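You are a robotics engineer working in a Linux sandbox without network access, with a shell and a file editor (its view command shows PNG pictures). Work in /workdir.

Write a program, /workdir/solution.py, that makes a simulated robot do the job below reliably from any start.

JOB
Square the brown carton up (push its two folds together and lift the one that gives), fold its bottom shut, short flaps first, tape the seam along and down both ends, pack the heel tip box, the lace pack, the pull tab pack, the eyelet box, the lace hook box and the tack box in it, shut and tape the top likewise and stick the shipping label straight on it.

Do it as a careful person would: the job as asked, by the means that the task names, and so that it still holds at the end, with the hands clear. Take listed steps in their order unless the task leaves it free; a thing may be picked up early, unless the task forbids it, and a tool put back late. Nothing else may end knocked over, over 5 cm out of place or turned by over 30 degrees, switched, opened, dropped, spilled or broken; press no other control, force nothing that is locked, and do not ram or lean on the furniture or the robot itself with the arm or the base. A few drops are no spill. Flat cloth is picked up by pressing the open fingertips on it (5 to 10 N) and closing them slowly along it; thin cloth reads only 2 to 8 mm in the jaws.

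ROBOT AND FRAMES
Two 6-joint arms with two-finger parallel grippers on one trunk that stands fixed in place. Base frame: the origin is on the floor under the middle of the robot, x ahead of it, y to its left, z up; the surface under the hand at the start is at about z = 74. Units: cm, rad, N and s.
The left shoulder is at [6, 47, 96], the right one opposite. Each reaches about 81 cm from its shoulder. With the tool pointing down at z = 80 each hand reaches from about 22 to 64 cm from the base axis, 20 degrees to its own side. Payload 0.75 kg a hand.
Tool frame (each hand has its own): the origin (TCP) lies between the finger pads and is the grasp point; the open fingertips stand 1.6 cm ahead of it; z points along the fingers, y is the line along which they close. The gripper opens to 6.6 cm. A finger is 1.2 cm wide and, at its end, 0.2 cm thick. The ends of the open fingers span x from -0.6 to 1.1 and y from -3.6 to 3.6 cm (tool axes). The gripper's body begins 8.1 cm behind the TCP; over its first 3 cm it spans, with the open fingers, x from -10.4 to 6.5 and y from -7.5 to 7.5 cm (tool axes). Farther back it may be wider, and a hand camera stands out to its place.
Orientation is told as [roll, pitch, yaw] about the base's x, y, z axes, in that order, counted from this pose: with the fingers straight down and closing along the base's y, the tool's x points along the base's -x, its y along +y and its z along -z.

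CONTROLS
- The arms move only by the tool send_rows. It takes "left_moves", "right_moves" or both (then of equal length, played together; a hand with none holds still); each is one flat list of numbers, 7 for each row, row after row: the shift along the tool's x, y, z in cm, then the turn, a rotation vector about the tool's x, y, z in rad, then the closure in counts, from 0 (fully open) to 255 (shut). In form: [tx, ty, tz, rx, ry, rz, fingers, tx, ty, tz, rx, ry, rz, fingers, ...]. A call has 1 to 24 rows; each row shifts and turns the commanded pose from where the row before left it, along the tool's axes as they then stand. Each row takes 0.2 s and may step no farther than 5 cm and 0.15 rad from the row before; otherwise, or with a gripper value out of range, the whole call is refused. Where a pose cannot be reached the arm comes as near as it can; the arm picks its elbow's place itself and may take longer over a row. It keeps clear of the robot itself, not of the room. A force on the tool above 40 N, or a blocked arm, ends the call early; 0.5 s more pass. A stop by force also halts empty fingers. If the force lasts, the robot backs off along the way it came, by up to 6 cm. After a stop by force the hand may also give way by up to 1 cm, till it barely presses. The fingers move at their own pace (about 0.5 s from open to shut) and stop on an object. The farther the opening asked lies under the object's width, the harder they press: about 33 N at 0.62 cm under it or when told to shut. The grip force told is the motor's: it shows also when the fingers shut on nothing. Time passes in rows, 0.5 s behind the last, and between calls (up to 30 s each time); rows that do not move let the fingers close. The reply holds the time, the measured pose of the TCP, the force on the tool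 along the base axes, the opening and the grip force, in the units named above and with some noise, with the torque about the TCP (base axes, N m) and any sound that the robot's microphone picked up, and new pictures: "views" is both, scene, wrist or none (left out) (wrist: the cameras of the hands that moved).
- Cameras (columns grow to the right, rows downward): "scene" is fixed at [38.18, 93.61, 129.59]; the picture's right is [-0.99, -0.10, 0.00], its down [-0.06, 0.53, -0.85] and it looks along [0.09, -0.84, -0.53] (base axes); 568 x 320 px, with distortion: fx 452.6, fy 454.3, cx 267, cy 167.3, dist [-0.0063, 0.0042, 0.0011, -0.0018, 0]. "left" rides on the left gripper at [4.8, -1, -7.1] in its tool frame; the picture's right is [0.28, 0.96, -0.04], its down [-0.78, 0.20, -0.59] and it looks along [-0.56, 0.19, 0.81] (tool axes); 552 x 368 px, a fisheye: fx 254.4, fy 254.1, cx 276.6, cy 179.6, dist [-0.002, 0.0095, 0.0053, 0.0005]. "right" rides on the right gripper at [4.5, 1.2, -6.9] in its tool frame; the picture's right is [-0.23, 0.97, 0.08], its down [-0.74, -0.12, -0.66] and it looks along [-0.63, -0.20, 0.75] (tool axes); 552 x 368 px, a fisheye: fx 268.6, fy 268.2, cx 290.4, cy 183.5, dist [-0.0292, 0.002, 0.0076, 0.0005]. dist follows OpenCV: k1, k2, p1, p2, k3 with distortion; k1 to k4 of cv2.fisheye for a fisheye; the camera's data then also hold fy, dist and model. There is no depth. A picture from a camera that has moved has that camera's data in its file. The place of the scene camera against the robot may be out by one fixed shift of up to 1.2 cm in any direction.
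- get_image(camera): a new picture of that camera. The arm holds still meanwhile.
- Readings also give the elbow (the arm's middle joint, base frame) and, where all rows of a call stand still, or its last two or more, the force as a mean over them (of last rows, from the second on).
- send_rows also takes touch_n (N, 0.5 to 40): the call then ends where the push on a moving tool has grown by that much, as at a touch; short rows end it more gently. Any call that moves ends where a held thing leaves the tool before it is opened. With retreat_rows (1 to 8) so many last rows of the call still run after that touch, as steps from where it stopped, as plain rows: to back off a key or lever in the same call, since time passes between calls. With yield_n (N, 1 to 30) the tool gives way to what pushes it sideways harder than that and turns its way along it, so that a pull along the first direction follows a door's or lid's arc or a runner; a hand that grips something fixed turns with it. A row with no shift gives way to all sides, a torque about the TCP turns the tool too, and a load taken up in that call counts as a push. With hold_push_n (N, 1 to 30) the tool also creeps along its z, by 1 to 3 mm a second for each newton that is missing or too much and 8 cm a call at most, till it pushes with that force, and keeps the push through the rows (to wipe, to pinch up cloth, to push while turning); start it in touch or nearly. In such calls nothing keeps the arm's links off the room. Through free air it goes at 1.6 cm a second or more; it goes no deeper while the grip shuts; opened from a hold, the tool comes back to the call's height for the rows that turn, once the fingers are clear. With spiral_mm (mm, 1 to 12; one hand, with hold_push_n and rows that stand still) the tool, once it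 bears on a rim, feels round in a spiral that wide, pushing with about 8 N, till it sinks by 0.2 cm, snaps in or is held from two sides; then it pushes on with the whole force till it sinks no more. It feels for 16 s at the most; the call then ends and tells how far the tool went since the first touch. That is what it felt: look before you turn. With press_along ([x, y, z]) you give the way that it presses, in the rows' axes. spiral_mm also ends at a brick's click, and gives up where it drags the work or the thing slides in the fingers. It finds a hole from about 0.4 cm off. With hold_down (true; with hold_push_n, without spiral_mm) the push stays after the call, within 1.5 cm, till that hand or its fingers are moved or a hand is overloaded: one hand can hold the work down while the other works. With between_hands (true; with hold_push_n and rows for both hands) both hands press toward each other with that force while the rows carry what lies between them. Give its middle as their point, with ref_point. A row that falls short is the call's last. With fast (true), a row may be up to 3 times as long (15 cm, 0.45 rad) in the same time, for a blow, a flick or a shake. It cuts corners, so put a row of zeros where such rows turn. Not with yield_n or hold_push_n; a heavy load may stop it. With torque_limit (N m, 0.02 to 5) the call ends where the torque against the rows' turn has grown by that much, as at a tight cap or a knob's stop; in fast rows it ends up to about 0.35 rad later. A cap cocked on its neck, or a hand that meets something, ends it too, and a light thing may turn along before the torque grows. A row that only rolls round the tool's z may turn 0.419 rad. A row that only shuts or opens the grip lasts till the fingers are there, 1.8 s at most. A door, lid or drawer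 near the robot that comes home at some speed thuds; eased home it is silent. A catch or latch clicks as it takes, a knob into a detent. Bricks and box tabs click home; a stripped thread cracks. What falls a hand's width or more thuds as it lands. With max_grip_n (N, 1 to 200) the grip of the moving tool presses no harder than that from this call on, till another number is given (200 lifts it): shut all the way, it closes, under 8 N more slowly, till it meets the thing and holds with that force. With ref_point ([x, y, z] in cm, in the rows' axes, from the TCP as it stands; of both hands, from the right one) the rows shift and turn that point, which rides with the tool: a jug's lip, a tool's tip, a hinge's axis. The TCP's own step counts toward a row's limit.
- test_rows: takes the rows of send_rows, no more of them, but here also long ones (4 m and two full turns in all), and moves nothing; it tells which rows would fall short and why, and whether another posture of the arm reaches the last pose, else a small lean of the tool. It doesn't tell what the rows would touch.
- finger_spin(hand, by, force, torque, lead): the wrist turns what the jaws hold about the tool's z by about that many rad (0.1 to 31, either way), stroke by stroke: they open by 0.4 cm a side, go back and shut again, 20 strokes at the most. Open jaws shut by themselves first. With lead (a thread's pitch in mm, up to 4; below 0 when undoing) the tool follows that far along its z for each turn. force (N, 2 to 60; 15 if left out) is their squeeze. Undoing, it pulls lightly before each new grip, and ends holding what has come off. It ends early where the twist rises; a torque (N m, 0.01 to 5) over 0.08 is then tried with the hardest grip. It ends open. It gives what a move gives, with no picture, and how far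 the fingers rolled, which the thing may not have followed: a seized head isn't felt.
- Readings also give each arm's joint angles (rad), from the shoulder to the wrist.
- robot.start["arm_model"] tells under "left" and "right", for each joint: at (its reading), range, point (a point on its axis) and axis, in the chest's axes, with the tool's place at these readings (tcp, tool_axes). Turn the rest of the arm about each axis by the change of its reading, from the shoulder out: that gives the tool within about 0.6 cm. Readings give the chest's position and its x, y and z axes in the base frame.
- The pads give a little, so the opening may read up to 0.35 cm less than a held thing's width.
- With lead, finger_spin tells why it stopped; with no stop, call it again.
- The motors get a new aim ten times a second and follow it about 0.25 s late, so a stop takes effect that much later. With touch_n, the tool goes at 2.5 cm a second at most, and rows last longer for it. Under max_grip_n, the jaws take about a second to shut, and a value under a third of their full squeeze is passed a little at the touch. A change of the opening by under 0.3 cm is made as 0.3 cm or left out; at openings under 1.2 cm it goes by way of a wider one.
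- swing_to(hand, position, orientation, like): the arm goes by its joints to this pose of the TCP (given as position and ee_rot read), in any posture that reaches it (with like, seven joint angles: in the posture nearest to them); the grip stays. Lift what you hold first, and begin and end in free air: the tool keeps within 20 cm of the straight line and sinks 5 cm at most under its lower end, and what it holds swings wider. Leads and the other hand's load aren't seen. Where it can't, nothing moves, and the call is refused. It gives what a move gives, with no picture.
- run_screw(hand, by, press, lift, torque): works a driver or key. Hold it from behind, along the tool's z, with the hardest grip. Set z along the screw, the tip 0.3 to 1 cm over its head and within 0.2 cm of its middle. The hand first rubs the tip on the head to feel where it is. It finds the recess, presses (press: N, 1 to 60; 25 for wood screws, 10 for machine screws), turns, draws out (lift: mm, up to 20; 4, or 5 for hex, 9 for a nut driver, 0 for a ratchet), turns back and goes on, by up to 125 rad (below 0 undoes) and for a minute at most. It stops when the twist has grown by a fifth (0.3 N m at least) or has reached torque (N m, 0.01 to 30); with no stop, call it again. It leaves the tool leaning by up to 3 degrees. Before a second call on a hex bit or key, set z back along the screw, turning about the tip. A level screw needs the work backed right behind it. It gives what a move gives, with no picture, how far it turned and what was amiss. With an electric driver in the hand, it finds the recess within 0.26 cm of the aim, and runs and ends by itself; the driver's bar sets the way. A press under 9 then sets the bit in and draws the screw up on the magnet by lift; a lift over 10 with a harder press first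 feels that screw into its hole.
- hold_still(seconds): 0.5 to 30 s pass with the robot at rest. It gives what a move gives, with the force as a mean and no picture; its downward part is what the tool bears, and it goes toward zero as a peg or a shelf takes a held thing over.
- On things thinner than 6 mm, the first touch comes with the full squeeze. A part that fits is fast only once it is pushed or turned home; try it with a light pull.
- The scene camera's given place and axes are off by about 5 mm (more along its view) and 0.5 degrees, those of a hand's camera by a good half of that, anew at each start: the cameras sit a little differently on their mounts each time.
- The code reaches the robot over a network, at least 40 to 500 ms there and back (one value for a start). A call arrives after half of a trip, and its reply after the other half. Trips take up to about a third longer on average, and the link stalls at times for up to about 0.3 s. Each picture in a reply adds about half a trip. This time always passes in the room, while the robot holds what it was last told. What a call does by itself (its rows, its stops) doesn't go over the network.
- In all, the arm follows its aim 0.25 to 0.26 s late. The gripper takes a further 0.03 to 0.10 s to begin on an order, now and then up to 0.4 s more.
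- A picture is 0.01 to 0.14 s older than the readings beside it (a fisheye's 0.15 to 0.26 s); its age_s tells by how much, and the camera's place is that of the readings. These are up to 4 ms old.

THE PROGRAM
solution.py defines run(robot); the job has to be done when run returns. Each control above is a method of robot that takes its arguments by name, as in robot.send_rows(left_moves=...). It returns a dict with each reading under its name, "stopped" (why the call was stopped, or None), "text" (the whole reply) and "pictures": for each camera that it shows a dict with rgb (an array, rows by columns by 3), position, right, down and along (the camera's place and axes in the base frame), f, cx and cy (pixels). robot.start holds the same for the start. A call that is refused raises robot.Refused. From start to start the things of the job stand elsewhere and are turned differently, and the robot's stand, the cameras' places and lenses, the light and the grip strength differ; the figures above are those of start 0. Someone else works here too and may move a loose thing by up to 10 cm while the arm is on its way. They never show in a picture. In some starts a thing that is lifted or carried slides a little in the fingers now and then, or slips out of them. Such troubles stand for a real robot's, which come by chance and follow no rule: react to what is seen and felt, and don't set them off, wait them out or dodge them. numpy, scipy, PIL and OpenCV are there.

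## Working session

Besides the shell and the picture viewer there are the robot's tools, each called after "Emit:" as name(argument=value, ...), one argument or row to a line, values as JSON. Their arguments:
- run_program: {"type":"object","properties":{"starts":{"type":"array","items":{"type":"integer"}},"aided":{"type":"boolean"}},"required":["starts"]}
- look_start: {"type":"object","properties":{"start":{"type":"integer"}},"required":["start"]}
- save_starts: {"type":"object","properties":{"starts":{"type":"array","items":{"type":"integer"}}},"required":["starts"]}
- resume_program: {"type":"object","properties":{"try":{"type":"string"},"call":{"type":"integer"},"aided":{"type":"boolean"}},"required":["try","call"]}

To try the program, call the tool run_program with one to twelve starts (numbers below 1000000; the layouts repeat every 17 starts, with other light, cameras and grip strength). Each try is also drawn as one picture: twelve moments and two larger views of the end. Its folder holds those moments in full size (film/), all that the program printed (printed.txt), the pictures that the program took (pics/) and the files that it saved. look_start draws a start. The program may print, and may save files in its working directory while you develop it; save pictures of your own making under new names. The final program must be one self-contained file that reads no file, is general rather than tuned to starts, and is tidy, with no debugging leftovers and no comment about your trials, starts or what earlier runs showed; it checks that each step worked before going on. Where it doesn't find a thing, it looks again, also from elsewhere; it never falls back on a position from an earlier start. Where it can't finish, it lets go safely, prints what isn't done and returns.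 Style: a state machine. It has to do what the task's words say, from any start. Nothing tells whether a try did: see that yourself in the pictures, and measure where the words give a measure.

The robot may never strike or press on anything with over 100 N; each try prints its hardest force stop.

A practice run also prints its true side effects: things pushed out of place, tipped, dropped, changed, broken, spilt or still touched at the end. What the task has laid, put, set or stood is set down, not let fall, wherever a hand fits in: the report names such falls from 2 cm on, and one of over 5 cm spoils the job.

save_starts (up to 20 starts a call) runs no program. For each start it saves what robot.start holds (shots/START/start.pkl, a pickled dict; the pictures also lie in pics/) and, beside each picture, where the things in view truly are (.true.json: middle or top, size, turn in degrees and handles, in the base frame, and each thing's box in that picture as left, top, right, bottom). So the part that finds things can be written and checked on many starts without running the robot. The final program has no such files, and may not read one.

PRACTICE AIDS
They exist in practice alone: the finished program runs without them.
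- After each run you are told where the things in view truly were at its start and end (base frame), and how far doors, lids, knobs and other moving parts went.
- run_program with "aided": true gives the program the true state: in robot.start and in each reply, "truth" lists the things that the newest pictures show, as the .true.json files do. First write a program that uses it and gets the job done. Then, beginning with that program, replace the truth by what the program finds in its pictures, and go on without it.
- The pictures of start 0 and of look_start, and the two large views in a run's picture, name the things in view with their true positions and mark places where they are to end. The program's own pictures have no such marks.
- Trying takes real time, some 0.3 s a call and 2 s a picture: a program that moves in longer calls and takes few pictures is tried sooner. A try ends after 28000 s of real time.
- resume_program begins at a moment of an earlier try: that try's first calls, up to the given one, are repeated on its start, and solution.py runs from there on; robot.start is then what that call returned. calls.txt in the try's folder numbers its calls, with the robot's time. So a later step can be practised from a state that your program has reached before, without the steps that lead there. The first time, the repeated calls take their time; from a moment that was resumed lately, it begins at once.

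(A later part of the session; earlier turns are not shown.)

```bash
cd /workdir && wc src/*.py && cat src/a_base.py src/b_model.py src/c_motion.py
```

```text
   233   1284   8764 src/a_base.py
   207   1401   9900 src/b_model.py
   183   1058   8707 src/c_motion.py
   118    783   6047 src/d_plan.py
   310   2195  17290 src/e_see.py
   226   1534  12667 src/f_work.py
   308   2190  18456 src/g_fold.py
   559   3432  30279 src/h_job.py
  2144  13877 112110 total
import itertools
import math
import re
import numpy as np
import cv2
from scipy.linalg import block_diag
from scipy.spatial.transform import Rotation

UP = np.array([0.0, 0.0, 1.0])
FINGERS_DOWN = np.diag([-1.0, 1.0, -1.0])
SIDES = ("left", "right")
rad = math.radians


def vec(*a):
    return np.array(a, float)


def unit(v):
    v = np.asarray(v, float)
    return v / (np.linalg.norm(v, axis=-1, keepdims=True) + 1e-12)


def norm(v):
    return float(np.linalg.norm(v))


def wrap(a, period=2 * math.pi):
    return (a + period / 2) % period - period / 2


def turn(v):
    return cv2.Rodrigues(np.asarray(v, float).reshape(3))[0]


def turn_of(R):
    return Rotation.from_matrix(R).as_rotvec()


def rx(a):
    c, s = math.cos(a), math.sin(a)
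    return np.array([[1, 0, 0], [0, c, -s], [0, s, c]])


def ry(a):
    c, s = math.cos(a), math.sin(a)
    return np.array([[c, 0, s], [0, 1, 0], [-s, 0, c]])


def rz(a):
    c, s = math.cos(a), math.sin(a)
    return np.array([[c, -s, 0], [s, c, 0], [0, 0, 1]])


def aim(heading, dip, spin=0.0):
    """Tool axes with the fingers toward a heading, dipped below level and spun about themselves (degrees)."""
    return rz(rad(heading)) @ ry(rad(90 + dip)) @ rz(rad(spin))


def axes(z, x=None, y=None):
    """Tool axes from the way the fingers point and a hint for x or y."""
    z = unit(z)
    if x is None:
        x = np.cross(y, z)
    x = unit(x - z * np.dot(x, z))
    return np.column_stack([x, np.cross(z, x), z])


class Pose:
    def __init__(self, p=(0, 0, 0), R=None):
        self.p = np.array(p, float)
        self.R = np.eye(3) if R is None else np.array(R, float)

    def __mul__(self, other):
        return Pose(self.p + self.R @ other.p, self.R @ other.R)

    def __call__(self, *points):
        points = points[0] if len(points) == 1 else points
        return np.asarray(points, float) @ self.R.T + self.p

    def inv(self):
        return Pose(-self.R.T @ self.p, self.R.T)

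    def moved(self, shift):
        return Pose(self.p + shift, self.R)

    def ahead(self, d):
        return self.moved(self.R[:, 2] * d)

    def toward(self, other, s):
        return Pose(self.p + s * (other.p - self.p), self.R @ turn(s * turn_of(self.R.T @ other.R)))

    def __repr__(self):
        return "%s z%s x%s" % (np.round(self.p, 2), np.round(self.R[:, 2], 3), np.round(self.R[:, 0], 3))


def yaw_of(pose):
    return math.atan2(pose.R[1, 0], pose.R[0, 0])


class Camera:
    """A picture with its lens and its place."""

    def __init__(self, data):
        self.rgb = np.ascontiguousarray(np.asarray(data["rgb"], np.uint8))
        self.h, self.w = self.rgb.shape[:2]
        u, _, vt = np.linalg.svd(np.column_stack([data["right"], data["down"], data["along"]]))
        self.pose = Pose(data["position"], u @ vt)
        self.f = vec(data["f"], data.get("fy", data["f"]))
        self.c = vec(data["cx"], data["cy"])
        self.k = np.r_[np.asarray(data.get("dist", ()), float), np.zeros(5)]
        self.fisheye = data.get("model") == "fisheye"

    def pixels_of(self, q):
        k = self.k
        if self.fisheye:
            r = np.hypot(q[..., 0], q[..., 1]) + 1e-9
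            t = np.arctan2(r, q[..., 2])
            s = np.minimum(t, 1.4) ** 2
            d = t * (1 + s * (k[0] + s * (k[1] + s * (k[2] + s * k[3]))))
            return q[..., :2] * (d / r)[..., None] * self.f + self.c
        z = np.maximum(q[..., 2], 1e-3)
        x, y = q[..., 0] / z, q[..., 1] / z
        s = np.minimum(x * x + y * y, 2.0)
        g = 1 + s * (k[0] + s * (k[1] + s * k[4]))
        u = x * g + 2 * k[2] * x * y + k[3] * (s + 2 * x * x)
        v = y * g + k[2] * (s + 2 * y * y) + 2 * k[3] * x * y
        return np.stack([u, v], -1) * self.f + self.c

    def project(self, points):
        return self.pixels_of((np.asarray(points, float) - self.pose.p) @ self.pose.R)

    def rays(self, pixels):
        m = (np.asarray(pixels, float) - self.c) / self.f
        k = self.k
        if self.fisheye:
            d = np.linalg.norm(m, axis=-1) + 1e-9
            t = d.copy()
            for _ in range(8):
                s = np.minimum(t, 1.4) ** 2
                t = d / (1 + s * (k[0] + s * (k[1] + s * (k[2] + s * k[3]))))
            q = np.concatenate([m * (np.sin(t) / d)[..., None], np.cos(t)[..., None]], -1)
        else:
            q = np.concatenate([m, np.ones_like(m[..., :1])], -1)
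            for _ in range(5):
                q[..., :2] += m - (self.pixels_of(q) - self.c) / self.f
        return unit(q) @ self.pose.R.T

    def on_level(self, pixels, z):
        d = self.rays(pixels)
        return self.pose.p + d * ((z - self.pose.p[2]) / np.minimum(d[..., 2:], -1e-3))


def spins(angles, axis):
    """Turns about the y (1) or z (2) axis, one for each angle."""
    c, s = np.cos(angles), np.sin(angles)
    i, j = (axis + 1) % 3, (axis + 2) % 3
    R = np.zeros(np.shape(angles) + (3, 3))
    R[..., axis, axis], R[..., i, i], R[..., j, j], R[..., i, j], R[..., j, i] = 1, c, c, -s, s
    return R


class Linkage:
    """Joint angles of one arm for tool poses, and the other way round."""
    UPPER, FORE, HAND, CRANK = 30.58, 30.0, 19.97, 0.196
    LOW = vec(-3.054, -1.815, 0.035, -3.054, -1.833, -3.054)
    HIGH = vec(3.054, 1.222, 3.107, 3.054, 2.199, 3.054)

    def __init__(self, side, shoulder):
        self.sign = 1.0 if side == "right" else -1.0
        self.shoulder = np.array(shoulder, float)

    def span(self, q):
        """How far the wrist is from the shoulder."""
        return (self.UPPER + self.FORE) * np.cos((q[..., 2] - self.CRANK) / 2)

    def solve(self, p, R):
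        """Both postures (wrist bent one way or the other) for each of the poses."""
        w = p - self.HAND * R[..., 2] - self.shoulder
        d = np.clip(np.linalg.norm(w, axis=-1), 1, self.UPPER + self.FORE - 1e-6)
        az = np.arctan2(w[..., 1], w[..., 0])
        line = np.arctan2(np.hypot(w[..., 0], w[..., 1]), w[..., 2])
        upper = line - np.arccos((self.UPPER ** 2 + d * d - self.FORE ** 2) / (2 * self.UPPER * d))
        fore = line + np.arccos((self.FORE ** 2 + d * d - self.UPPER ** 2) / (2 * self.FORE * d))
        m = np.swapaxes(spins(az, 2) @ spins(fore, 1), -1, -2) @ R
        bend = np.arccos(np.clip(m[..., 2, 2], -1, 1))
        roll, spin = np.arctan2(m[..., 1, 2], m[..., 0, 2]), np.arctan2(m[..., 2, 1], -m[..., 2, 0])
        s, lift = self.sign, upper - self.CRANK
        return np.array([np.stack([s * az, lift, fore - lift, s * wrap(roll + flip), way * bend, s * wrap(spin + flip)], -1)
                         for way, flip in ((1, 0), (-1, math.pi))])

    def sweep(self, q):
        """Elbow, wrist and tool axes for each of the postures."""
        s = self.sign
        a = spins(s * q[..., 0], 2)
        elbow = self.shoulder + (a @ spins(q[..., 1] + self.CRANK, 1))[..., 2] * self.UPPER
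        f = a @ spins(q[..., 1] + q[..., 2], 1)
        return elbow, elbow + f[..., 2] * self.FORE, f @ spins(s * q[..., 3], 2) @ spins(q[..., 4], 1) @ spins(s * q[..., 5], 2)

    def postures(self, pose):
        return self.solve(pose.p, pose.R)

    def frames(self, q):
        elbow, wrist, R = self.sweep(q)
        return elbow, wrist, Pose(wrist + R[:, 2] * self.HAND, R)

    def nearest(self, pose, q):
        """The posture for this pose that follows on from q."""
        return min(q + wrap(self.postures(pose) - q), key=lambda c: np.abs(c - q).sum())

    def slack(self, q):
        """How far the nearest joint is from its stop; the stretched elbow counts as one."""
        return np.minimum(np.minimum(q - self.LOW, self.HIGH - q).min(-1), (q[..., 2] - self.CRANK - 0.25) / 2)

    def weight(self, q, carried=(0, (0, 0, 0))):
        """Torque of the arm's own weight, and of a mass at a place in the hand, about each joint, N m."""
        s = self.sign
        elbow, wrist, tool = self.frames(q)
        a = rz(s * q[0])
        f = a @ ry(q[1] + q[2])
        axis = np.array([s * UP, a[:, 1], a[:, 1], s * f[:, 2], (f @ rz(s * q[3]))[:, 1], s * tool.R[:, 2]])
        pivot = np.array([self.shoulder, self.shoulder, elbow, wrist, wrist, wrist])
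        torque = np.zeros(6)
        for last, mass, p in ((1, 0.8, self.shoulder + (elbow - self.shoulder) * 0.68), (2, 0.5, elbow + (wrist - elbow) * 0.35),
                              (3, 0.41, elbow + (wrist - elbow) * 0.84), (4, 0.115, tool(0, 0, -15.3)), (5, 0.59, tool(-2.4, 0, -9.5)),
                              (5, carried[0], tool(carried[1]))):
            arm = p - pivot[:last + 1]
            torque[:last + 1] += 0.0981 * mass * (axis[:last + 1, 1] * arm[:, 0] - axis[:last + 1, 0] * arm[:, 1])
        return torque


def joints_read(reply, side):
    return np.delete(np.array(reply[side + "_joint angles"], float), 2)


class Boxes:
    """A thing made of boxes, each given as (pose, half sizes)."""
    CORNERS = np.array([[x, y, z] for x in (-1, 1) for y in (-1, 1) for z in (-1, 1)], float)

    def __init__(self, parts):
        self.parts = list(parts)
        self.p = np.array([a.p for a, _ in self.parts])
        self.R = np.array([a.R for a, _ in self.parts])
        self.half = np.array([h for _, h in self.parts], float)

    def place(self, index, local):
        return self.p[index] + np.einsum("nij,nj->ni", self.R[index], local)

    def corners(self):
        return self.p[:, None] + np.einsum("bij,bcj->bci", self.R, self.CORNERS * self.half[:, None])

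    def depths(self, origin, rays):
        """How far each ray goes before it meets each box."""
        o = np.einsum("bij,bi->bj", self.R, origin - self.p)[:, None]
        d = rays @ self.R
        d[np.abs(d) < 1e-9] = 1e-9
        mid, wide = -o / d, self.half[:, None] / np.abs(d)
        near, far = (mid - wide).max(2), (mid + wide).min(2)
        return np.where((near < far) & (far > 0), near, np.inf)

    def distance(self, points):
        """How far each point is from the nearest box (negative inside)."""
        flat = np.ascontiguousarray(points.reshape(-1, 3).T, np.float32)
        best = np.full(flat.shape[1], 99, np.float32)
        for p, R, half in zip(self.p, self.R, self.half):
            d = np.abs(np.float32(R.T) @ flat - np.float32(R.T @ p)[:, None]) - np.float32(half)[:, None]
            best = np.minimum(best, np.sqrt((np.maximum(d, 0) ** 2).sum(0)) + np.minimum(d.max(0), 0))
        return best.reshape(points.shape[:-1])

    def contour(self, cam, spacing):
        """Points of the visible contour edges: box, place in it, pixel, outward normal, depth of what lies behind."""
        eye = np.einsum("bij,bi->bj", self.R, cam.pose.p - self.p)
        rows = []
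        for b, (e, h) in enumerate(zip(eye, self.half)):
            for k, i, j in ((0, 1, 2), (1, 2, 0), (2, 0, 1)):
                n = int(2 * h[k] / spacing)
                for si, sj in ((-1, -1), (-1, 1), (1, -1), (1, 1)):
                    if n and (si * e[i] > h[i]) != (sj * e[j] > h[j]):
                        row = np.zeros((n, 10))
                        row[:, i], row[:, j] = si * h[i], sj * h[j]
                        row[:, k] = ((np.arange(n) + 0.5) * 2 / n - 1) * h[k]
                        row[:, 3 + k], row[:, 6 + i], row[:, 6 + j], row[:, 9] = 0.02, si * 0.02, sj * 0.02, b
                        rows.append(row)
        rows = np.vstack(rows)
        index, local = rows[:, 9].astype(int), rows[:, :3]
        points = self.place(index, local)
        uv = cam.project(points)
        normal = unit(cam.project(self.place(index, local + rows[:, 3:6])) - uv)[:, ::-1] * (1, -1)
        normal *= np.sign(((cam.project(self.place(index, local + rows[:, 6:9])) - uv) * normal).sum(1))[:, None]
        away = np.linalg.norm(points - cam.pose.p, axis=1)
        seen = self.depths(cam.pose.p, unit(points - cam.pose.p)).min(0) > away - 0.05
        seen &= (uv > 3).all(1) & (uv < (cam.w - 4, cam.h - 4)).all(1) & ((points - cam.pose.p) @ cam.pose.R[:, 2] > 0.3 * away)
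        index, local, uv, normal = index[seen], local[seen], uv[seen], normal[seen]
        behind = self.depths(cam.pose.p, cam.rays(uv + 0.3 * normal)).min(0)
        behind = np.minimum(behind, self.depths(cam.pose.p, cam.rays(uv + 4 * normal)).min(0))
        return index, local, uv, normal, behind - away[seen]


CARD, LONG, SHORT, FLAP = 0.38, 24.0, 17.0, 8.6
RIM = (5.06, 4.68, 5.06, 4.68)
FRONT, RIGHT, BACK, LEFT = range(4)
BOTTOM, TOP = -1, 1
INSET = (0.38, 0.36)
FLAT, SQUARE = rad(2), rad(90)


def wall_frames(pose, corner=SQUARE):
    """Frames in the middle of the front, right, back and left wall: x along it, y outward, z to the top."""
    a, b = vec(-LONG / 2, SHORT / 2, 0), vec(LONG / 2, SHORT / 2, 0)
    side = SHORT * vec(math.cos(corner), -math.sin(corner), 0)
    ring = [a, b, b + side, a + side, a]
    frames = []
    for p, q in zip(ring, ring[1:]):
        R = axes(UP, x=q - p)
        frames.append(pose * Pose((p + q) / 2 + R[:, 1] * CARD / 2, R))
    return frames


def flap_frame(wall, k, end, fold):
    """Frame on a flap's crease: x along it, y out of its outer face, z to its free edge."""
    return wall * Pose((0, 0, end * RIM[k]), (np.eye(3) if end == TOP else ry(math.pi)) @ rx(fold))


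def carton_boxes(pose, corner=SQUARE, bottom=(0, 0, 0, 0), top=(0, 0, 0, 0)):
    """The four walls, the four bottom flaps and the four top flaps."""
    walls = wall_frames(pose, corner)
    wide = (LONG / 2, SHORT / 2) * 2
    parts = [(walls[k], (wide[k], CARD / 2, RIM[k])) for k in range(4)]
    for end, folds in ((BOTTOM, bottom), (TOP, top)):
        parts += [(flap_frame(walls[k], k, end, folds[k]).ahead(FLAP / 2), (wide[k] - INSET[k % 2], CARD / 2, FLAP / 2))
                  for k in range(4)]
    return Boxes(parts)


def lying(x, y, yaw, table):
    """Pose of the carton when it lies on its front wall; yaw tells the way to its right wall."""
    return Pose((x, y, table + CARD + SHORT / 2), rz(yaw) @ rx(-math.pi / 2))


class Carton:
    """Where the carton is and how its creases stand."""

    def __init__(self, pose, corner, folds=np.zeros(8)):
        self.pose, self.corner, self.folds = pose, corner, np.array(folds, float)

    def flaps(self, end):
        return self.folds[:4] if end == BOTTOM else self.folds[4:]

    def boxes(self):
        return carton_boxes(self.pose, self.corner, self.flaps(BOTTOM), self.flaps(TOP))

    def middle(self):
        return self.pose(SHORT / 2 * math.cos(self.corner), SHORT / 2 * (1 - math.sin(self.corner)), 0)

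    def at(self, x, y, yaw):
        """The same carton with its middle elsewhere; yaw tells the way to its right wall."""
        middle = self.middle()
        return Carton(Pose((x, y, middle[2]), rz(yaw - yaw_of(self.pose))) * self.pose.moved(-middle), self.corner, self.folds)

    def site(self):
        return vec(*self.middle()[:2], yaw_of(self.pose))

    def toward(self, other, s):
        change = other.site() - self.site()
        change[2] = wrap(change[2])
        return Carton(self.pose, self.corner + s * (other.corner - self.corner), self.folds).at(*self.site() + s * change)

    def is_flat(self):
        return self.corner < rad(5)

    def stands(self):
        return abs(self.pose.R[2, 2]) > 0.7

    def upper_folds(self):
        return self.flaps(self.upper_end())

    def upper_parts(self):
        return list(range(4, 8) if self.upper_end() == BOTTOM else range(8, 12))

    def crease(self, k, fold=0.0):
        return flap_frame(wall_frames(self.pose, self.corner)[k], k, self.upper_end(), fold)

    def upper_end(self):
        return TOP if self.pose.R[2, 2] > 0.7 else BOTTOM

    def lid(self):
        """Frame on the outer face of the upper end when shut: x along the seam toward the robot, y to the right arm."""
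        along = self.pose.R[:, 0] * np.sign(self.pose.R[:, 0] @ (-1, 0.4, 0))
        return Pose(self.middle() + UP * (RIM[FRONT] + CARD / 2), axes(UP, x=along))

    def short_toward(self, arm):
        """The short wall on an arm's side."""
        return RIGHT if self.pose.R[1, 0] * arm.link.sign < 0 else LEFT

    def facing(self, x, y):
        """The wall that faces this way in the lid's frame."""
        return int(np.argmax([wall.R[:, 1] @ self.lid().R @ (x, y, 0) for wall in wall_frames(self.pose, self.corner)]))


def standing(table, end):
    """Pose of the carton with one end up: the bottom, over its open top, or the top, over its shut bottom."""
    return Pose(UP * (table + RIM[FRONT] + CARD / 2)) if end == TOP else Pose(UP * (table + RIM[FRONT] + FLAP), rx(math.pi))


BOARD, LABEL, FEEDER = vec(10.5, 12.3, 0.3), vec(5.8, 3.87, 0.02), vec(5.5, 5.0, 3.75)
LEAFLET = [(Pose(R=ry(rad(30))).ahead(15.5), (0.1, 21.2, 15.5))]
ROLLER, HUB = 1.2, 3.78
ROLL_AXLE, HANDLE = vec(-10.5, 6.05, 0), vec(-23.3, 3.3, 0)
GUN_RED = [(Pose((-22.95, 3.3, 0)), (6.42, 1.0, 1.45))]
GUN_RED += [(Pose(ROLL_AXLE + UP * 2.55, rz(a)), (HUB, 0.268 * HUB, 0.05)) for a in np.arange(6) * math.pi / 6]
GUN_BALLS = np.array([(0, 0, w, 1.25) for w in (-1.6, 0, 1.6)] + [(-1.7, 1.7, w, 1.2) for w in (-1.6, 0, 1.6)] + [(-4.6, 2.7, 0, 2.8)]
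                     + [(*(ROLL_AXLE + rz(a)[:, 0] * 2.8), 2.9) for a in np.arange(6) * math.pi / 3]
                     + [(*(HANDLE + (u, 0, 0)), 1.8) for u in (-4.8, -2.4, 0, 2.4, 4.8)])


def gun_parts(pose):
    """The tape gun. Its frame sits in the roller: x toward the nose, y to the blade's side, z along the axle."""
    parts = [(Pose(HANDLE), (6.2, 1.1, 1.7)), (Pose((-3.3, 2.6, 0), rz(-0.7)), (5.4, 1.6, 2.7))]
    parts += [(Pose(ROLL_AXLE, rz(a)), (4.9, 2.2, 2.9)) for a in np.arange(4) * math.pi / 4]
    return [(pose * p, half) for p, half in parts]


FINGER_BALLS = np.array([(0.0, 0.15, 1.25, 0.35), (0.5, 0.15, 1.25, 0.35), (0.25, 0.45, 0.3, 0.8), (-0.5, 0.75, -1.1, 0.8),
                         (0.8, 0.75, -1.1, 0.8), (-0.8, 1.1, -2.6, 1.05), (1.0, 1.1, -2.6, 1.05), (-1.4, 1.4, -4.5, 1.2),
                         (1.3, 1.4, -4.5, 1.2), (-2.2, 1.7, -6.8, 1.35), (1.2, 1.7, -6.8, 1.35)])
FINGER_ENDS = 14


def hand_balls(side, width):
    """Balls (x, y, z, radius) that fill a gripper, the fingertips first."""
    eye = 1.3 if side == "right" else -1.3
    balls = [(x, s * (y + width / 2), z, r) for x, y, z, r in FINGER_BALLS for s in (-1, 1)]
    balls += [(x, y, -9.4, 1.75) for x in (-1.1, 0.4) for y in np.linspace(-5.9, 5.9, 6)]
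    return np.array(balls + [(5.2, eye, -8.4, 1.45), (3.2, eye, -8.8, 0.9), (-8.6, 0, -11.7, 3.1), (-5, 0, -12.3, 1.7),
                             (-1.3, 0, -12.3, 3.1)])


def sample(image, pixels):
    pixels = np.asarray(pixels, np.float32)
    return cv2.remap(image, pixels[..., 0], pixels[..., 1], cv2.INTER_LINEAR, borderMode=cv2.BORDER_REPLICATE)


TIP = 1.6
OPEN, SHUT = 0, 255


def tips(point, R, x=0.0, y=0.0):
    """Tool pose that puts the fingertips, or a spot beside them, at this point."""
    return Pose(np.asarray(point, float) - R @ (x, y, TIP), R)


def gap(width):
    """Closure that gives this opening."""
    return float(np.clip(255 * (1 - width / 6.6), 0, 255))


class Setback(Exception):
    """A step did not go as it should."""


class Arm:
    """One arm: where it truly is, where it is meant to be, and what it has been told."""
    FRICTION = vec(2.7, 10.0, 4.5, 3.2, 5.0, 3.8) / 1000
    BINDING = vec(0, 1.5, 0.7, 0, 0, 0) / 1000
    SAG = vec(0, 3.25, 1.7, 13, 8, 8) / 1000
    LINK_RADII = (4.2, 4.0, 3.5, 3.5, 3.0, 3.0, 4.5, 4.5, 3.5, 3.5)

    def __init__(self, side, start):
        self.side = side
        self.link = Linkage(side, np.add(start["chest position"], start["arm_model"][side]["point"][1]))
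        self.offsets = np.zeros(6)
        self.grip = OPEN
        self.carry()
        self.read(start)
        self.rebase()

    def carry(self, balls=np.zeros((0, 4)), mass=(0, (0, 0, 0)), up=None):
        """Note what the hand holds: its shape, its mass and middle, and the side of it that has to stay up."""
        self.load, self.mass, self.load_up = balls, mass, up

    def read(self, reply):
        self.reading = joints_read(reply, self.side)
        self.force = np.array(reply[self.side + "_contact_force"], float)
        self.torque = np.array(reply[self.side + "_ft_torque"], float)
        self.width = reply[self.side + "_width"]

    @property
    def q(self):
        return self.reading + self.offsets

    @property
    def pose(self):
        return self.link.frames(self.q)[2]

    @property
    def goal(self):
        return self.link.frames(self.goal_q)[2]

    def rebase(self):
        self.goal_q = self.q
        self.drift, self.trim = np.zeros(6), np.zeros(6)
        self.told = self.order(self.q, self.drift)

    def lead(self, q, drift):
        """How far the soft joints have to be asked beyond q to come to rest there."""
        weight = self.link.weight(q, self.mass)
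        return (self.FRICTION + self.BINDING * np.abs(weight)) * drift - self.SAG * weight

    def order(self, q, drift):
        return self.link.frames(q - self.offsets + self.lead(q, drift) + self.trim)[2]

    def balls(self, q, width=None, loaded=True):
        """Middles and radii of the balls of hand, load and links, for each of the postures."""
        elbow, wrist, R = self.link.sweep(np.asarray(q))
        own = np.vstack([hand_balls(self.side, self.width if width is None else width), self.load[:None if loaded else 0], (-0.7, 0, -16, 3.8)])
        hand = wrist[..., None, :] + (own[:, :3] + (0, 0, Linkage.HAND)) @ np.swapaxes(R, -1, -2)
        links = [wrist + (elbow - wrist) * s for s in np.linspace(0, 1, 7)]
        links += [elbow + (self.link.shoulder - elbow) * s for s in (0.2, 0.4, 0.6)]
        return np.concatenate([hand, np.stack(links, -2)], -2), np.r_[own[:, 3], self.LINK_RADII]

    def leg(self, q0, target, n):
        """Joint angles of n steps to a pose (in a straight line) or to a posture."""
        if isinstance(target, Pose):
            start, steps = self.link.frames(q0)[2], [q0]
            for i in range(n):
                steps.append(self.link.nearest(start.toward(target, (i + 1) / n), steps[-1]))
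            return steps[1:]
        return [q0 + (target - q0) * (i + 1) / n for i in range(n)]

    def leg_rows(self, q0, target, pace):
        steps = [q0] + self.leg(q0, target, 8)
        poses = [self.link.frames(q)[2] for q in steps]
        length = sum(norm(b.p - a.p) for a, b in zip(poses, poses[1:]))
        angle = sum(norm(turn_of(a.R.T @ b.R)) for a, b in zip(poses, poses[1:]))
        joints = np.abs(np.diff(steps, axis=0)).sum(0).max()
        return max(1, math.ceil(max(length / pace, angle / min(0.125, 0.05 + 0.04 * pace), joints / 0.25) - 1e-3))


class Body:
    """Both arms and the calls that move them."""
    OUT_OF_REACH = "a pose is out of reach"

    def __init__(self, robot):
        self.robot = robot
        self.arms = {side: Arm(side, robot.start) for side in SIDES}
        self.left, self.right = self.arms["left"], self.arms["right"]
        self.reply, self.heard, self.halt = robot.start, "", None

    def take(self, reply):
        self.reply = reply
        for arm in self.arms.values():
            arm.read(reply)

    def move(self, ways, pace=2.0, **options):
        """Play a list of stages for each arm: a pose, a posture or None (stay), alone or paired with a closure."""
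        tracks = {arm: [(arm.goal_q, arm.drift, arm.grip, arm.told)] for arm in ways}
        for i in range(max(map(len, ways.values()))):
            stages = {}
            for arm, way in ways.items():
                q, _, grip, _ = tracks[arm][-1]
                stage = way[i] if i < len(way) else None
                target, grip = stage if isinstance(stage, tuple) else (stage, grip)
                stages[arm] = q, q if target is None else target, grip
            n = max(arm.leg_rows(q, target, pace) for arm, (q, target, _) in stages.items())
            for arm, (q0, target, grip) in stages.items():
                for q in arm.leg(q0, target, n):
                    before, drift = tracks[arm][-1][:2]
                    drift = np.clip(drift + (q - before) / 0.003, -1, 1)
                    tracks[arm].append((q, drift, grip, arm.order(q, drift)))
        return self.play(tracks, options, 2 * (pace <= 2 or any(arm.link.span(row[0]) > 54 for arm in ways for row in tracks[arm])))

    def play(self, tracks, options, again):
        """Send the tracks as rows. The joints' friction can trip the force limit, so after such a stop they may be taken up again."""
        rows = []
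        for i in range(1, len(next(iter(tracks.values())))):
            steps = [track[i - 1][3].inv() * track[i][3] for track in tracks.values()]
            n = 1 + int(max(max(norm(s.p) / 4.9, norm(turn_of(s.R)) / 0.148) for s in steps))
            rows += [{arm: track[i][:3] + (track[i - 1][3].toward(track[i][3], (j + 1) / n),) for arm, track in tracks.items()}
                     for j in range(n)]
        size = math.ceil(len(rows) / math.ceil(len(rows) / 24))
        for first in range(0, len(rows), size):
            moves = {arm.side + "_moves": [] for arm in tracks}
            for row in rows[first:first + size]:
                for arm, state in row.items():
                    step = arm.told.inv() * state[3]
                    arm.goal_q, arm.drift, arm.grip, arm.told = state
                    moves[arm.side + "_moves"] += [float(v) for v in (*step.p, *turn_of(step.R), arm.grip)]
            self.take(self.robot.send_rows(**moves, **options))
            self.heard += self.reply["text"]
            self.halt = self.reply["stopped"] or ("out of reach" in self.reply["text"] and self.OUT_OF_REACH)
            if self.halt:
                row = re.search(r"stopped in row (\d+)", self.reply["text"])
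                for arm in tracks:
                    self.anchor(arm)
                if not (again and row and "force" in self.halt):
                    return False
                rest = rows[first + max(int(row[1]) - 2, 0):]
                return self.play({arm: [(None, None, None, arm.told)] + [row[arm] for row in rest] for arm in tracks}, options, again - 1)
        return True

    def anchor(self, arm):
        """Rows are relative: tell the arm its own pose once, so that the commanded pose is known."""
        arm.rebase()
        angles = Rotation.from_matrix(arm.told.R @ FINGERS_DOWN).as_euler("xyz")
        try:
            self.take(self.robot.swing_to(hand=arm.side, position=arm.told.p.tolist(), orientation=angles.tolist(),
                                          like=self.reply[arm.side + "_joint angles"]))
        except self.robot.Refused as e:
            print("   anchor refused", e)

    def settle(self, *arms, within=0.15):
        """Correct what is left between the goal and the true pose."""
        for _ in range(3):
            off = [arm for arm in arms if norm(arm.goal.p - arm.pose.p) > within]
            if not off:
                return
            for arm in off:
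                error = arm.goal_q - arm.q
                told = arm.link.nearest(arm.told, arm.reading) + arm.offsets
                back = (error * arm.drift < 0) & (np.abs(error) > 0.002)
                arm.drift = np.where(back, np.sign(error), arm.drift)
                arm.trim = np.where(back, arm.trim, told + error * (np.abs(error) > 0.001) - arm.goal_q - arm.lead(arm.goal_q, arm.drift))
            self.move({arm: [None] for arm in off})
```

```bash
cd /workdir && cat src/d_plan.py src/f_work.py
```

```text
FRAME = [(Pose((-10, 0, 63.3)), (30, 62, 20)), (Pose((6, 47, 88)), (7, 7, 10)), (Pose((6, -47, 88)), (7, 7, 10))]


def ball_gaps(a, ra, b, rb):
    """Least gap between two sets of balls."""
    d = (a ** 2).sum(-1)[..., None] + (b ** 2).sum(-1)[..., None, :] - 2 * a @ np.swapaxes(b, -1, -2)
    return (np.sqrt(np.maximum(d, 0)) - ra[:, None] - rb).min((-1, -2))


class Space:
    """What one arm has to keep clear of: things, the work (which its finger ends and load may touch) and the other arm."""
    LEVER = vec(55, 55, 45, 22, 24, 12)

    def __init__(self, arm, things, work=(), other=None, width=None):
        self.arm, self.other, self.width = arm, other, width
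        self.things, self.work = Boxes(list(things) + FRAME), Boxes(work)

    def clearance(self, q):
        c, r = self.arm.balls(q, self.width)
        links = len(Arm.LINK_RADII)
        free = (self.things.distance(c) - r).min(-1)
        body = np.r_[FINGER_ENDS:len(r) - links - 1 - len(self.arm.load), len(r) - links - 1:len(r)]
        free = np.minimum(free, (self.work.distance(c[..., body, :]) - r[body]).min(-1))
        free = np.minimum(free, ball_gaps(c[..., :-links - 1, :], r[:-links - 1], c[..., 2 - links:, :], r[2 - links:]))
        if self.other is not None:
            free = np.minimum(free, ball_gaps(c, r, *self.other) - 0.5)
        if self.arm.load_up is not None:
            free = np.minimum(free, 12 + 40 * (self.arm.link.sweep(q)[2] @ self.arm.load_up)[..., 2])
        return free

    def rate(self, ways, bias=0.0, margin=2.0):
        """Cost of each way (equally long lists of poses) in its better posture, and the joint angles along it."""
        link = self.arm.link
        q = link.solve(np.array([[a.p for a in way] for way in ways]), np.array([[a.R for a in way] for way in ways]))
        q = np.unwrap(q, axis=2)
        slack = link.slack(q - self.arm.offsets).min(-1)
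        bend = np.abs(q[..., 4]).min(-1)
        jump = np.abs(np.diff(q[..., 3], axis=2, prepend=q[..., :1, 3])).max(-1)
        cost = bias + 30 * np.maximum(0.25 - slack, 0) ** 2 + 15 * np.maximum(0.5 - bend, 0) ** 2
        cost = cost + 0.03 * np.abs(q[:, :, 0] - self.arm.goal_q).sum(-1) + 0.1 * (q[:, :, 0, 4] < 0)
        cost += (np.maximum(link.span(q).max(-1) + 4 * self.arm.mass[0] - 54.5, 0) / 2.4) ** 2
        cost[(slack < 0.03) | (bend < 0.17) | (jump > 1.3)] = np.inf
        usable = np.isfinite(cost)
        if usable.any():
            free = self.clearance(q[usable]).min(-1)
            cost[usable] += 4 * (np.maximum(margin - free, 0) / margin) ** 2 + 20 * np.maximum(-free, 0)
        best, each = cost.argmin(0), np.arange(len(ways))
        return cost[best, each], q[best, each]

    def route(self, start, end, margin=2.0):
        """Postures that lead from start to end through free air."""
        ends = self.clearance(np.array([start, end]))
        span = lambda a, b: np.linalg.norm((a - b) * self.LEVER, axis=-1)

        def reached(a, b):
            line = np.linspace(a, b, int(span(a, b) / 1.2) + 2)
            need = np.minimum(ends[0] + 0.04 * span(line, start), ends[1] + 0.04 * span(line, end)) - 0.15
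            blocked = np.flatnonzero(self.clearance(line) < np.minimum(need, margin))
            return (line[max(blocked[0] - 2, 0)], False) if len(blocked) else (b, True)

        def branch(tree, i):
            return [] if i < 0 else branch(tree, tree[1][i]) + [tree[0][i]]

        def grow(tree, toward):
            i = int(span(np.array(tree[0]), toward).argmin())
            q, whole = reached(tree[0][i], toward)
            tree[0].append(q)
            tree[1].append(i)
            return q, whole

        if reached(start, end)[1]:
            return [end]
        chance = np.random.default_rng(0)
        low = np.maximum(Linkage.LOW + 0.2, (-0.9, -1.2, 0.95, -3, -1.6, -3))
        high = np.minimum(Linkage.HIGH - 0.2, (1.7, 1.0, 2.7, 3, 1.9, 3))
        trees, found = (([start], [-1]), ([end], [-1])), []
        for n in range(900):
            spread = vec(0.4, 0.4, 0.4, 0.6, 0.6, 0.8) * min(0.5 + n / 60, 2.5)
            toward = start + (end - start) * chance.uniform(0, 1) + spread * (chance.normal(size=6) - (0, 0.7, 0.2, 0, 0, 0))
            if grow(trees[1 - n % 2], grow(trees[n % 2], np.clip(toward, low, high))[0])[1]:
                path = branch(trees[0], len(trees[0][0]) - 1) + branch(trees[1], len(trees[1][0]) - 1)[-2::-1]
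                found.append(self.shorten(path, lambda a, b: reached(a, b)[1]))
            if len(found) >= 4 or (found and n > 100):
                return min(found, key=lambda path: span(np.array(path[1:]), np.array(path[:-1])).sum())[1:]
        raise Setback("the %s arm finds no free way" % self.arm.side)

    @staticmethod
    def shorten(path, open_between):
        for _ in range(3):
            i = 1
            while i < len(path) - 1:
                if open_between(path[i - 1], path[i + 1]):
                    del path[i]
                    continue
                nearer = 0.7 * path[i] + 0.15 * (path[i - 1] + path[i + 1])
                if open_between(path[i - 1], nearer) and open_between(nearer, path[i + 1]):
                    path[i] = nearer
                i += 1
        return path


class Plan:
    """A way (a list of poses) for one hand or for each of the two, with the joint angles along it and what it costs."""

    def __init__(self, cost, ways, angles, choice=0, width=6.6):
        self.cost, self.ways, self.angles, self.choice, self.width = cost, ways, angles, choice, width

    def __lt__(self, other):
        return self.cost < other.cost

    def join(self, other, width):
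        """This plan played together with one for the other hand."""
        angles = {**self.angles, **other.angles}
        apart = ball_gaps(*(part for arm, q in angles.items() for part in arm.balls(q, width))).min()
        crowding = max(2.5 - apart, 0) ** 2 + 20 * max(0.5 - apart, 0)
        return Plan(self.cost + other.cost + crowding, {**self.ways, **other.ways}, angles, self.choice, width)


class Worker(Body):
    """The arms in the room: what stands where, and planned moves among it."""
    LIMIT = 14

    def __init__(self, robot):
        super().__init__(robot)
        self.table = 74.0
        self.outline = None
        self.carton = None
        self.things = {}
        self.setbacks = 0

    @staticmethod
    def check(holds, complaint):
        if not holds:
            raise Setback(complaint)

    def other(self, arm):
        return self.right if arm is self.left else self.left

    def space(self, arm, touch=(), without=(), width=None, other=None, extra=()):
        """The room for one arm, with the other one in a posture; the parts of the carton go by their numbers."""
        groups = dict(self.things, extra=extra, table=[(Pose((60, 0, self.table - 10)), (60, 90, 10))])
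        groups.update({k: [part] for k, part in enumerate(self.carton.boxes().parts if self.carton else ())})
        named = lambda name, names: name in names or (isinstance(name, int) and "carton" in names)
        parts = lambda touched: [part for name, group in groups.items() for part in group
                                 if not named(name, without) and named(name, touch) == touched]
        return Space(arm, parts(False), parts(True), None if other is None else self.other(arm).balls(other), width)

    def rated(self, arm, ways, bias=0.0, margin=2.0, **room):
        cost, q = self.space(arm, **room).rate(ways, np.asarray(bias), margin)
        return [Plan(cost[i], {arm: way}, {arm: q[i]}, i, room.get("width")) for i, way in enumerate(ways)]

    def plan(self, arm, ways, bias=0.0, **room):
        """The best of these ways for one hand."""
        return min(self.rated(arm, ways, bias, **room))

    def plan_both(self, ways, bias=0.0, arms=None, **room):
        """The best of these ways for both hands, each a list of pairs of poses."""
        first, second = (self.rated(arm, [[pair[i] for pair in way] for way in ways], np.divide(bias, 2), **room)
                         for i, arm in enumerate(arms or self.arms.values()))
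        return self.best_together(zip(first, second), room["width"])

    def plan_each(self, ways, **room):
        """The best way for each hand out of its own, such that the two keep apart."""
        return self.best_together(itertools.product(*(sorted(self.rated(arm, own, **room))[:20] for arm, own in ways.items())), room["width"])

    @staticmethod
    def best_together(pairs, width):
        best = Plan(math.inf, {}, {})
        for first, second in sorted(pairs, key=lambda pair: pair[0].cost + pair[1].cost):
            if first.cost + second.cost < best.cost:
                best = min(best, first.join(second, width))
        return best

    def begin(self, plan, *grips, pace=4.0):
        """Bring the hands to where a plan begins, and a hand that has no part in it out of the way."""
        if plan.cost > self.LIMIT:
            raise Setback("the hands have no room to work")
        for arm, q in plan.angles.items():
            idle = self.other(arm)
            if idle not in plan.angles and ball_gaps(*arm.balls(q), *idle.balls(idle.goal_q)).min() < 5:
                self.park(idle)
        self.travel({arm: q[0] for arm, q in plan.angles.items()}, *grips, pace=pace)

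    def follow(self, plan, first, last=None, **options):
        self.go({arm: way[first:last] for arm, way in plan.ways.items()}, **options)

    def press(self, pushes, force, give):
        """Move each hand on in its direction till it bears with this force, or its arm gives by so much."""
        for _ in range(6):
            steps = {arm: min((force + arm.force @ way) / 25, give + (arm.pose.p - arm.goal.p) @ way) for arm, way in pushes.items()}
            if max(steps.values()) > 0.12:
                self.go({arm: [arm.goal.moved(step * pushes[arm])] for arm, step in steps.items() if step > 0.12})
        print("   pressed", [(round(-arm.force @ way), round((arm.goal.p - arm.pose.p) @ way, 1)) for arm, way in pushes.items()])

    def follow_pressing(self, plan, first, last, **options):
        """Go on with a plan, as far off it as pressing has brought the hands."""
        self.go({arm: [pose.moved(arm.goal.p - way[first - 1].p) for pose in way[first:last]] for arm, way in plan.ways.items()}, **options)

    def go(self, ways, **options):
        if not self.move(ways, **options):
            raise Setback(self.halt)

    def wait(self, seconds):
        self.take(self.robot.hold_still(seconds=seconds))

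    def set_grip(self, arms, grip, **options):
        self.go({arm: [(None, grip), None, None] for arm in arms}, **options)

    def travel(self, goals, *grips, pace=4.0):
        """Bring arms to their postures through free air, and set their fingers on the way."""
        grips = dict(zip(goals, itertools.cycle(grips or [arm.grip for arm in goals])))

        def route(arm, other):
            space = self.space(arm, width=max(arm.width, 6.6 * (1 - grips[arm] / 255)), other=other)
            return [arm.goal_q] + space.route(arm.goal_q, goals[arm])

        def swept(arm, path):
            middles, radii = arm.balls(np.vstack([np.linspace(a, b, 8) for a, b in zip(path, path[1:])]), 6.6)
            return middles[:, ::2].reshape(-1, 3), np.tile(radii[::2], len(middles))

        def arrives(paths, again=2):
            for arm in paths:
                arm.trim = np.zeros(6)
            ways = {arm: [(stage, grips[arm]) for q in path[1:] for stage in (q, None)] for arm, path in paths.items()}
            self.check(self.move(ways, pace=pace) or self.halt == self.OUT_OF_REACH, self.halt)
            for arm in paths:
                if np.abs(arm.q - goals[arm]).max() > 0.15 or norm(arm.pose.p - arm.link.frames(goals[arm])[2].p) > 1:
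                    print("   astray", arm.side, arm.q - goals[arm])
                    self.anchor(arm)
                    self.check(again, "the %s arm does not get through" % arm.side)
                    arrives({arm: route(arm, self.other(arm).goal_q)}, again - 1)

        room = lambda arm: ball_gaps(*arm.balls(goals[arm]), *self.other(arm).balls(self.other(arm).goal_q))
        order = sorted(goals, key=room, reverse=True)
        if len(goals) == 2:
            paths = {arm: route(arm, None) for arm in goals}
            if ball_gaps(*swept(self.left, paths[self.left]), *swept(self.right, paths[self.right])) > 5:
                return arrives(paths)
            if room(order[0]) < 2:
                self.park(order[1])
        for arm in order:
            arrives({arm: route(arm, self.other(arm).goal_q)})

    def park(self, *arms):
        self.travel({arm: arm.link.postures(Pose(arm.link.shoulder * (1, 0.9, 1) + (30, 0, 8), aim(0, 90)))[0] for arm in arms})


class Watcher(Worker):
    """Looking: where to look from, and what the pictures tell of the room."""

    def __init__(self, robot):
        super().__init__(robot)
        self.eyes = {"left": Eye(self.left), "right": Eye(self.right), "scene": Eye()}
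        self.taped = set()
        self.doubts = []

    def pictures(self, *names):
        return [View(self.robot.get_image(camera=name)["pictures"][name], self.eyes[name], self.arms.values()) for name in names]

    def glances(self, arm, target, away, dips=(25, 40, 55, 70, 85), other=None):
        """Postures in which the hand's camera has a free view of a place: their costs, angles and lines of sight."""
        s = arm.link.sign
        gaze, eye = axes(vec(-0.27, -0.13 * s, 0.95), x=vec(1, 0, 0)).T, vec(4.65, 1.1 * s, -7)
        lines = [aim(heading, dip) for dip in dips for heading in np.arange(0, 360, 22 / math.cos(rad(min(dip, 76))))]
        frames = [(line @ rz(roll), away * far) for line in lines for roll in np.arange(10) * math.pi / 5 for far in (0.85, 1, 1.25)]
        sight, far = np.array([R[:, 2] for R, _ in frames]), np.array([d for _, d in frames])
        space = self.space(arm, width=6.6, other=self.other(arm).goal_q if other is None else other)
        cost, q = space.rate([[Pose(target - R[:, 2] * d - R @ gaze @ eye, R @ gaze)] for R, d in frames], 2 * np.abs(far / away - 1), 4.0)
        between = target - sight[:, None] * (far[:, None] * np.linspace(0.2, 1, 6))[..., None]
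        cost += 3 * (ball_gaps(between, np.full(6, 3.0), *space.other) < 0)
        return cost, q[:, 0], sight

    def look(self, *wishes):
        """Pictures by the hands' cameras; a wish is (arm, place, about how far from it, about what line of sight)."""
        goals = {}
        for arm, target, away, sight in wishes:
            other = goals.get(self.other(arm), self.other(arm).goal_q * (len(wishes) == 1))
            cost, q, lines = self.glances(arm, np.asarray(target, float), away, other=other)
            cost += 8 * (1 - lines @ unit(sight)) + 0.15 * np.abs(q - arm.goal_q).sum(1)
            if cost.min() > 25:
                raise Setback("the %s hand finds no place to look from" % arm.side)
            goals[arm] = q[cost.argmin()]
        self.travel(goals, OPEN)
        return self.pictures(*(arm.side for arm in goals))

    def look_round(self, arm, target, count=8):
        """Pictures of a place from postures that are as unlike as can be."""
        self.park(self.other(arm))
        cost, q, _ = self.glances(arm, target, 33, (40, 55, 70, 85))
        q, chosen, views = q[cost < max(2.0, np.sort(cost)[20])], [arm.goal_q], []
        for _ in range(count):
            chosen.append(q[np.min([np.linalg.norm((q - c) * (2, 2, 2, 1, 1.3, 0.6), axis=1) for c in chosen], 0).argmax()])
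        del chosen[0]
        while chosen:
            self.travel({arm: chosen.pop(int(np.argmin([np.abs(c - arm.goal_q).sum() for c in chosen])))})
            views += self.pictures(arm.side)
        return views

    def search(self, name, arm, place, away, finder, views=()):
        """Find a thing in the pictures at hand, or else in new ones of a place and from round about it. Gives its pose and scale."""
        views = list(views)
        for x, y in [(0, 0)] * (1 + bool(views)) + [(-1, -1), (1, 1), (-1, 1), (1, -1)]:
            if views:
                sure, pose, scale = finder(views, 11 + 6 * abs(x))
                print("   search", name, sure, pose.p)
                if sure > 0.45:
                    return pose, scale
            views += self.look((arm, np.add(place, (7 * x, 7 * y, 0)), away * (1 + abs(x) / 4), (0.3 * x, 0.3 * y, -1)))
            views[-1].hide(self.carton.boxes())
        raise Setback("the %s is not to be found" % name)

    def confirm(self, name, arm, pose, parts, tint):
        """Make sure that a thing has not been moved while the hand was on its way to it."""
        sure, seen, _ = locate(self.pictures(arm.side), parts, tint, [(0, pose)], (0.5, 0.5, 0.2, 0.1, 0.001))
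        print("   confirm", name, sure, seen.p - pose.p, yaw_of(seen) - yaw_of(pose))
        if sure < 0.25 or norm(seen(parts[0][0].p) - pose(parts[0][0].p)) > 0.7:
            raise Setback("the %s is no longer where it was" % name)

    def see_carton(self, views=()):
        """Find the carton anew, about as it is believed to be or else as it may have been left. Gives the pictures."""
        views, expected = list(views), dict.fromkeys([self.carton] + self.doubts)
        for swing in (0, 35):
            if swing or not views:
                views += self.look(*((arm, self.carton.middle(), 36 + swing / 5, aim(arm.link.sign * (45 + swing), 50 + swing / 2)[:, 2])
                                     for arm in self.arms.values() if not len(arm.load))) + self.pictures("scene")
            shifts = itertools.product((-7, 0, 7), (-7, 0, 7), (-0.35, 0.35)) if swing else [(0, 0, 0)]
            fit, carton, _ = max(((*fit_carton(views, carton, self.taped, shift), carton is not self.carton) for shift in shifts for carton in expected),
                                 key=lambda found: found[0].share - 0.12 * found[2])
            print("   carton share %.2f" % fit.share)
            if fit.share > (0.45 if swing else 0.6):
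                self.carton, self.doubts = carton, [carton]
                return views
        raise Setback("the carton is not to be made out")

    def confirm_carton(self):
        """Make sure that the carton has not been moved while the hands were on their way."""
        for names in (["scene"], SIDES):
            fit = Fit(self.pictures(*names), lambda x: self.carton.at(*x).boxes(), self.carton.site(), (0.2, 0.2, 0.02), CARDBOARD, slip=0.7)
            print("   confirm carton", fit.run(5, 3).share, fit.points)
            if fit.share > 0.45:
                return
        raise Setback("the carton is no longer where it was")
```

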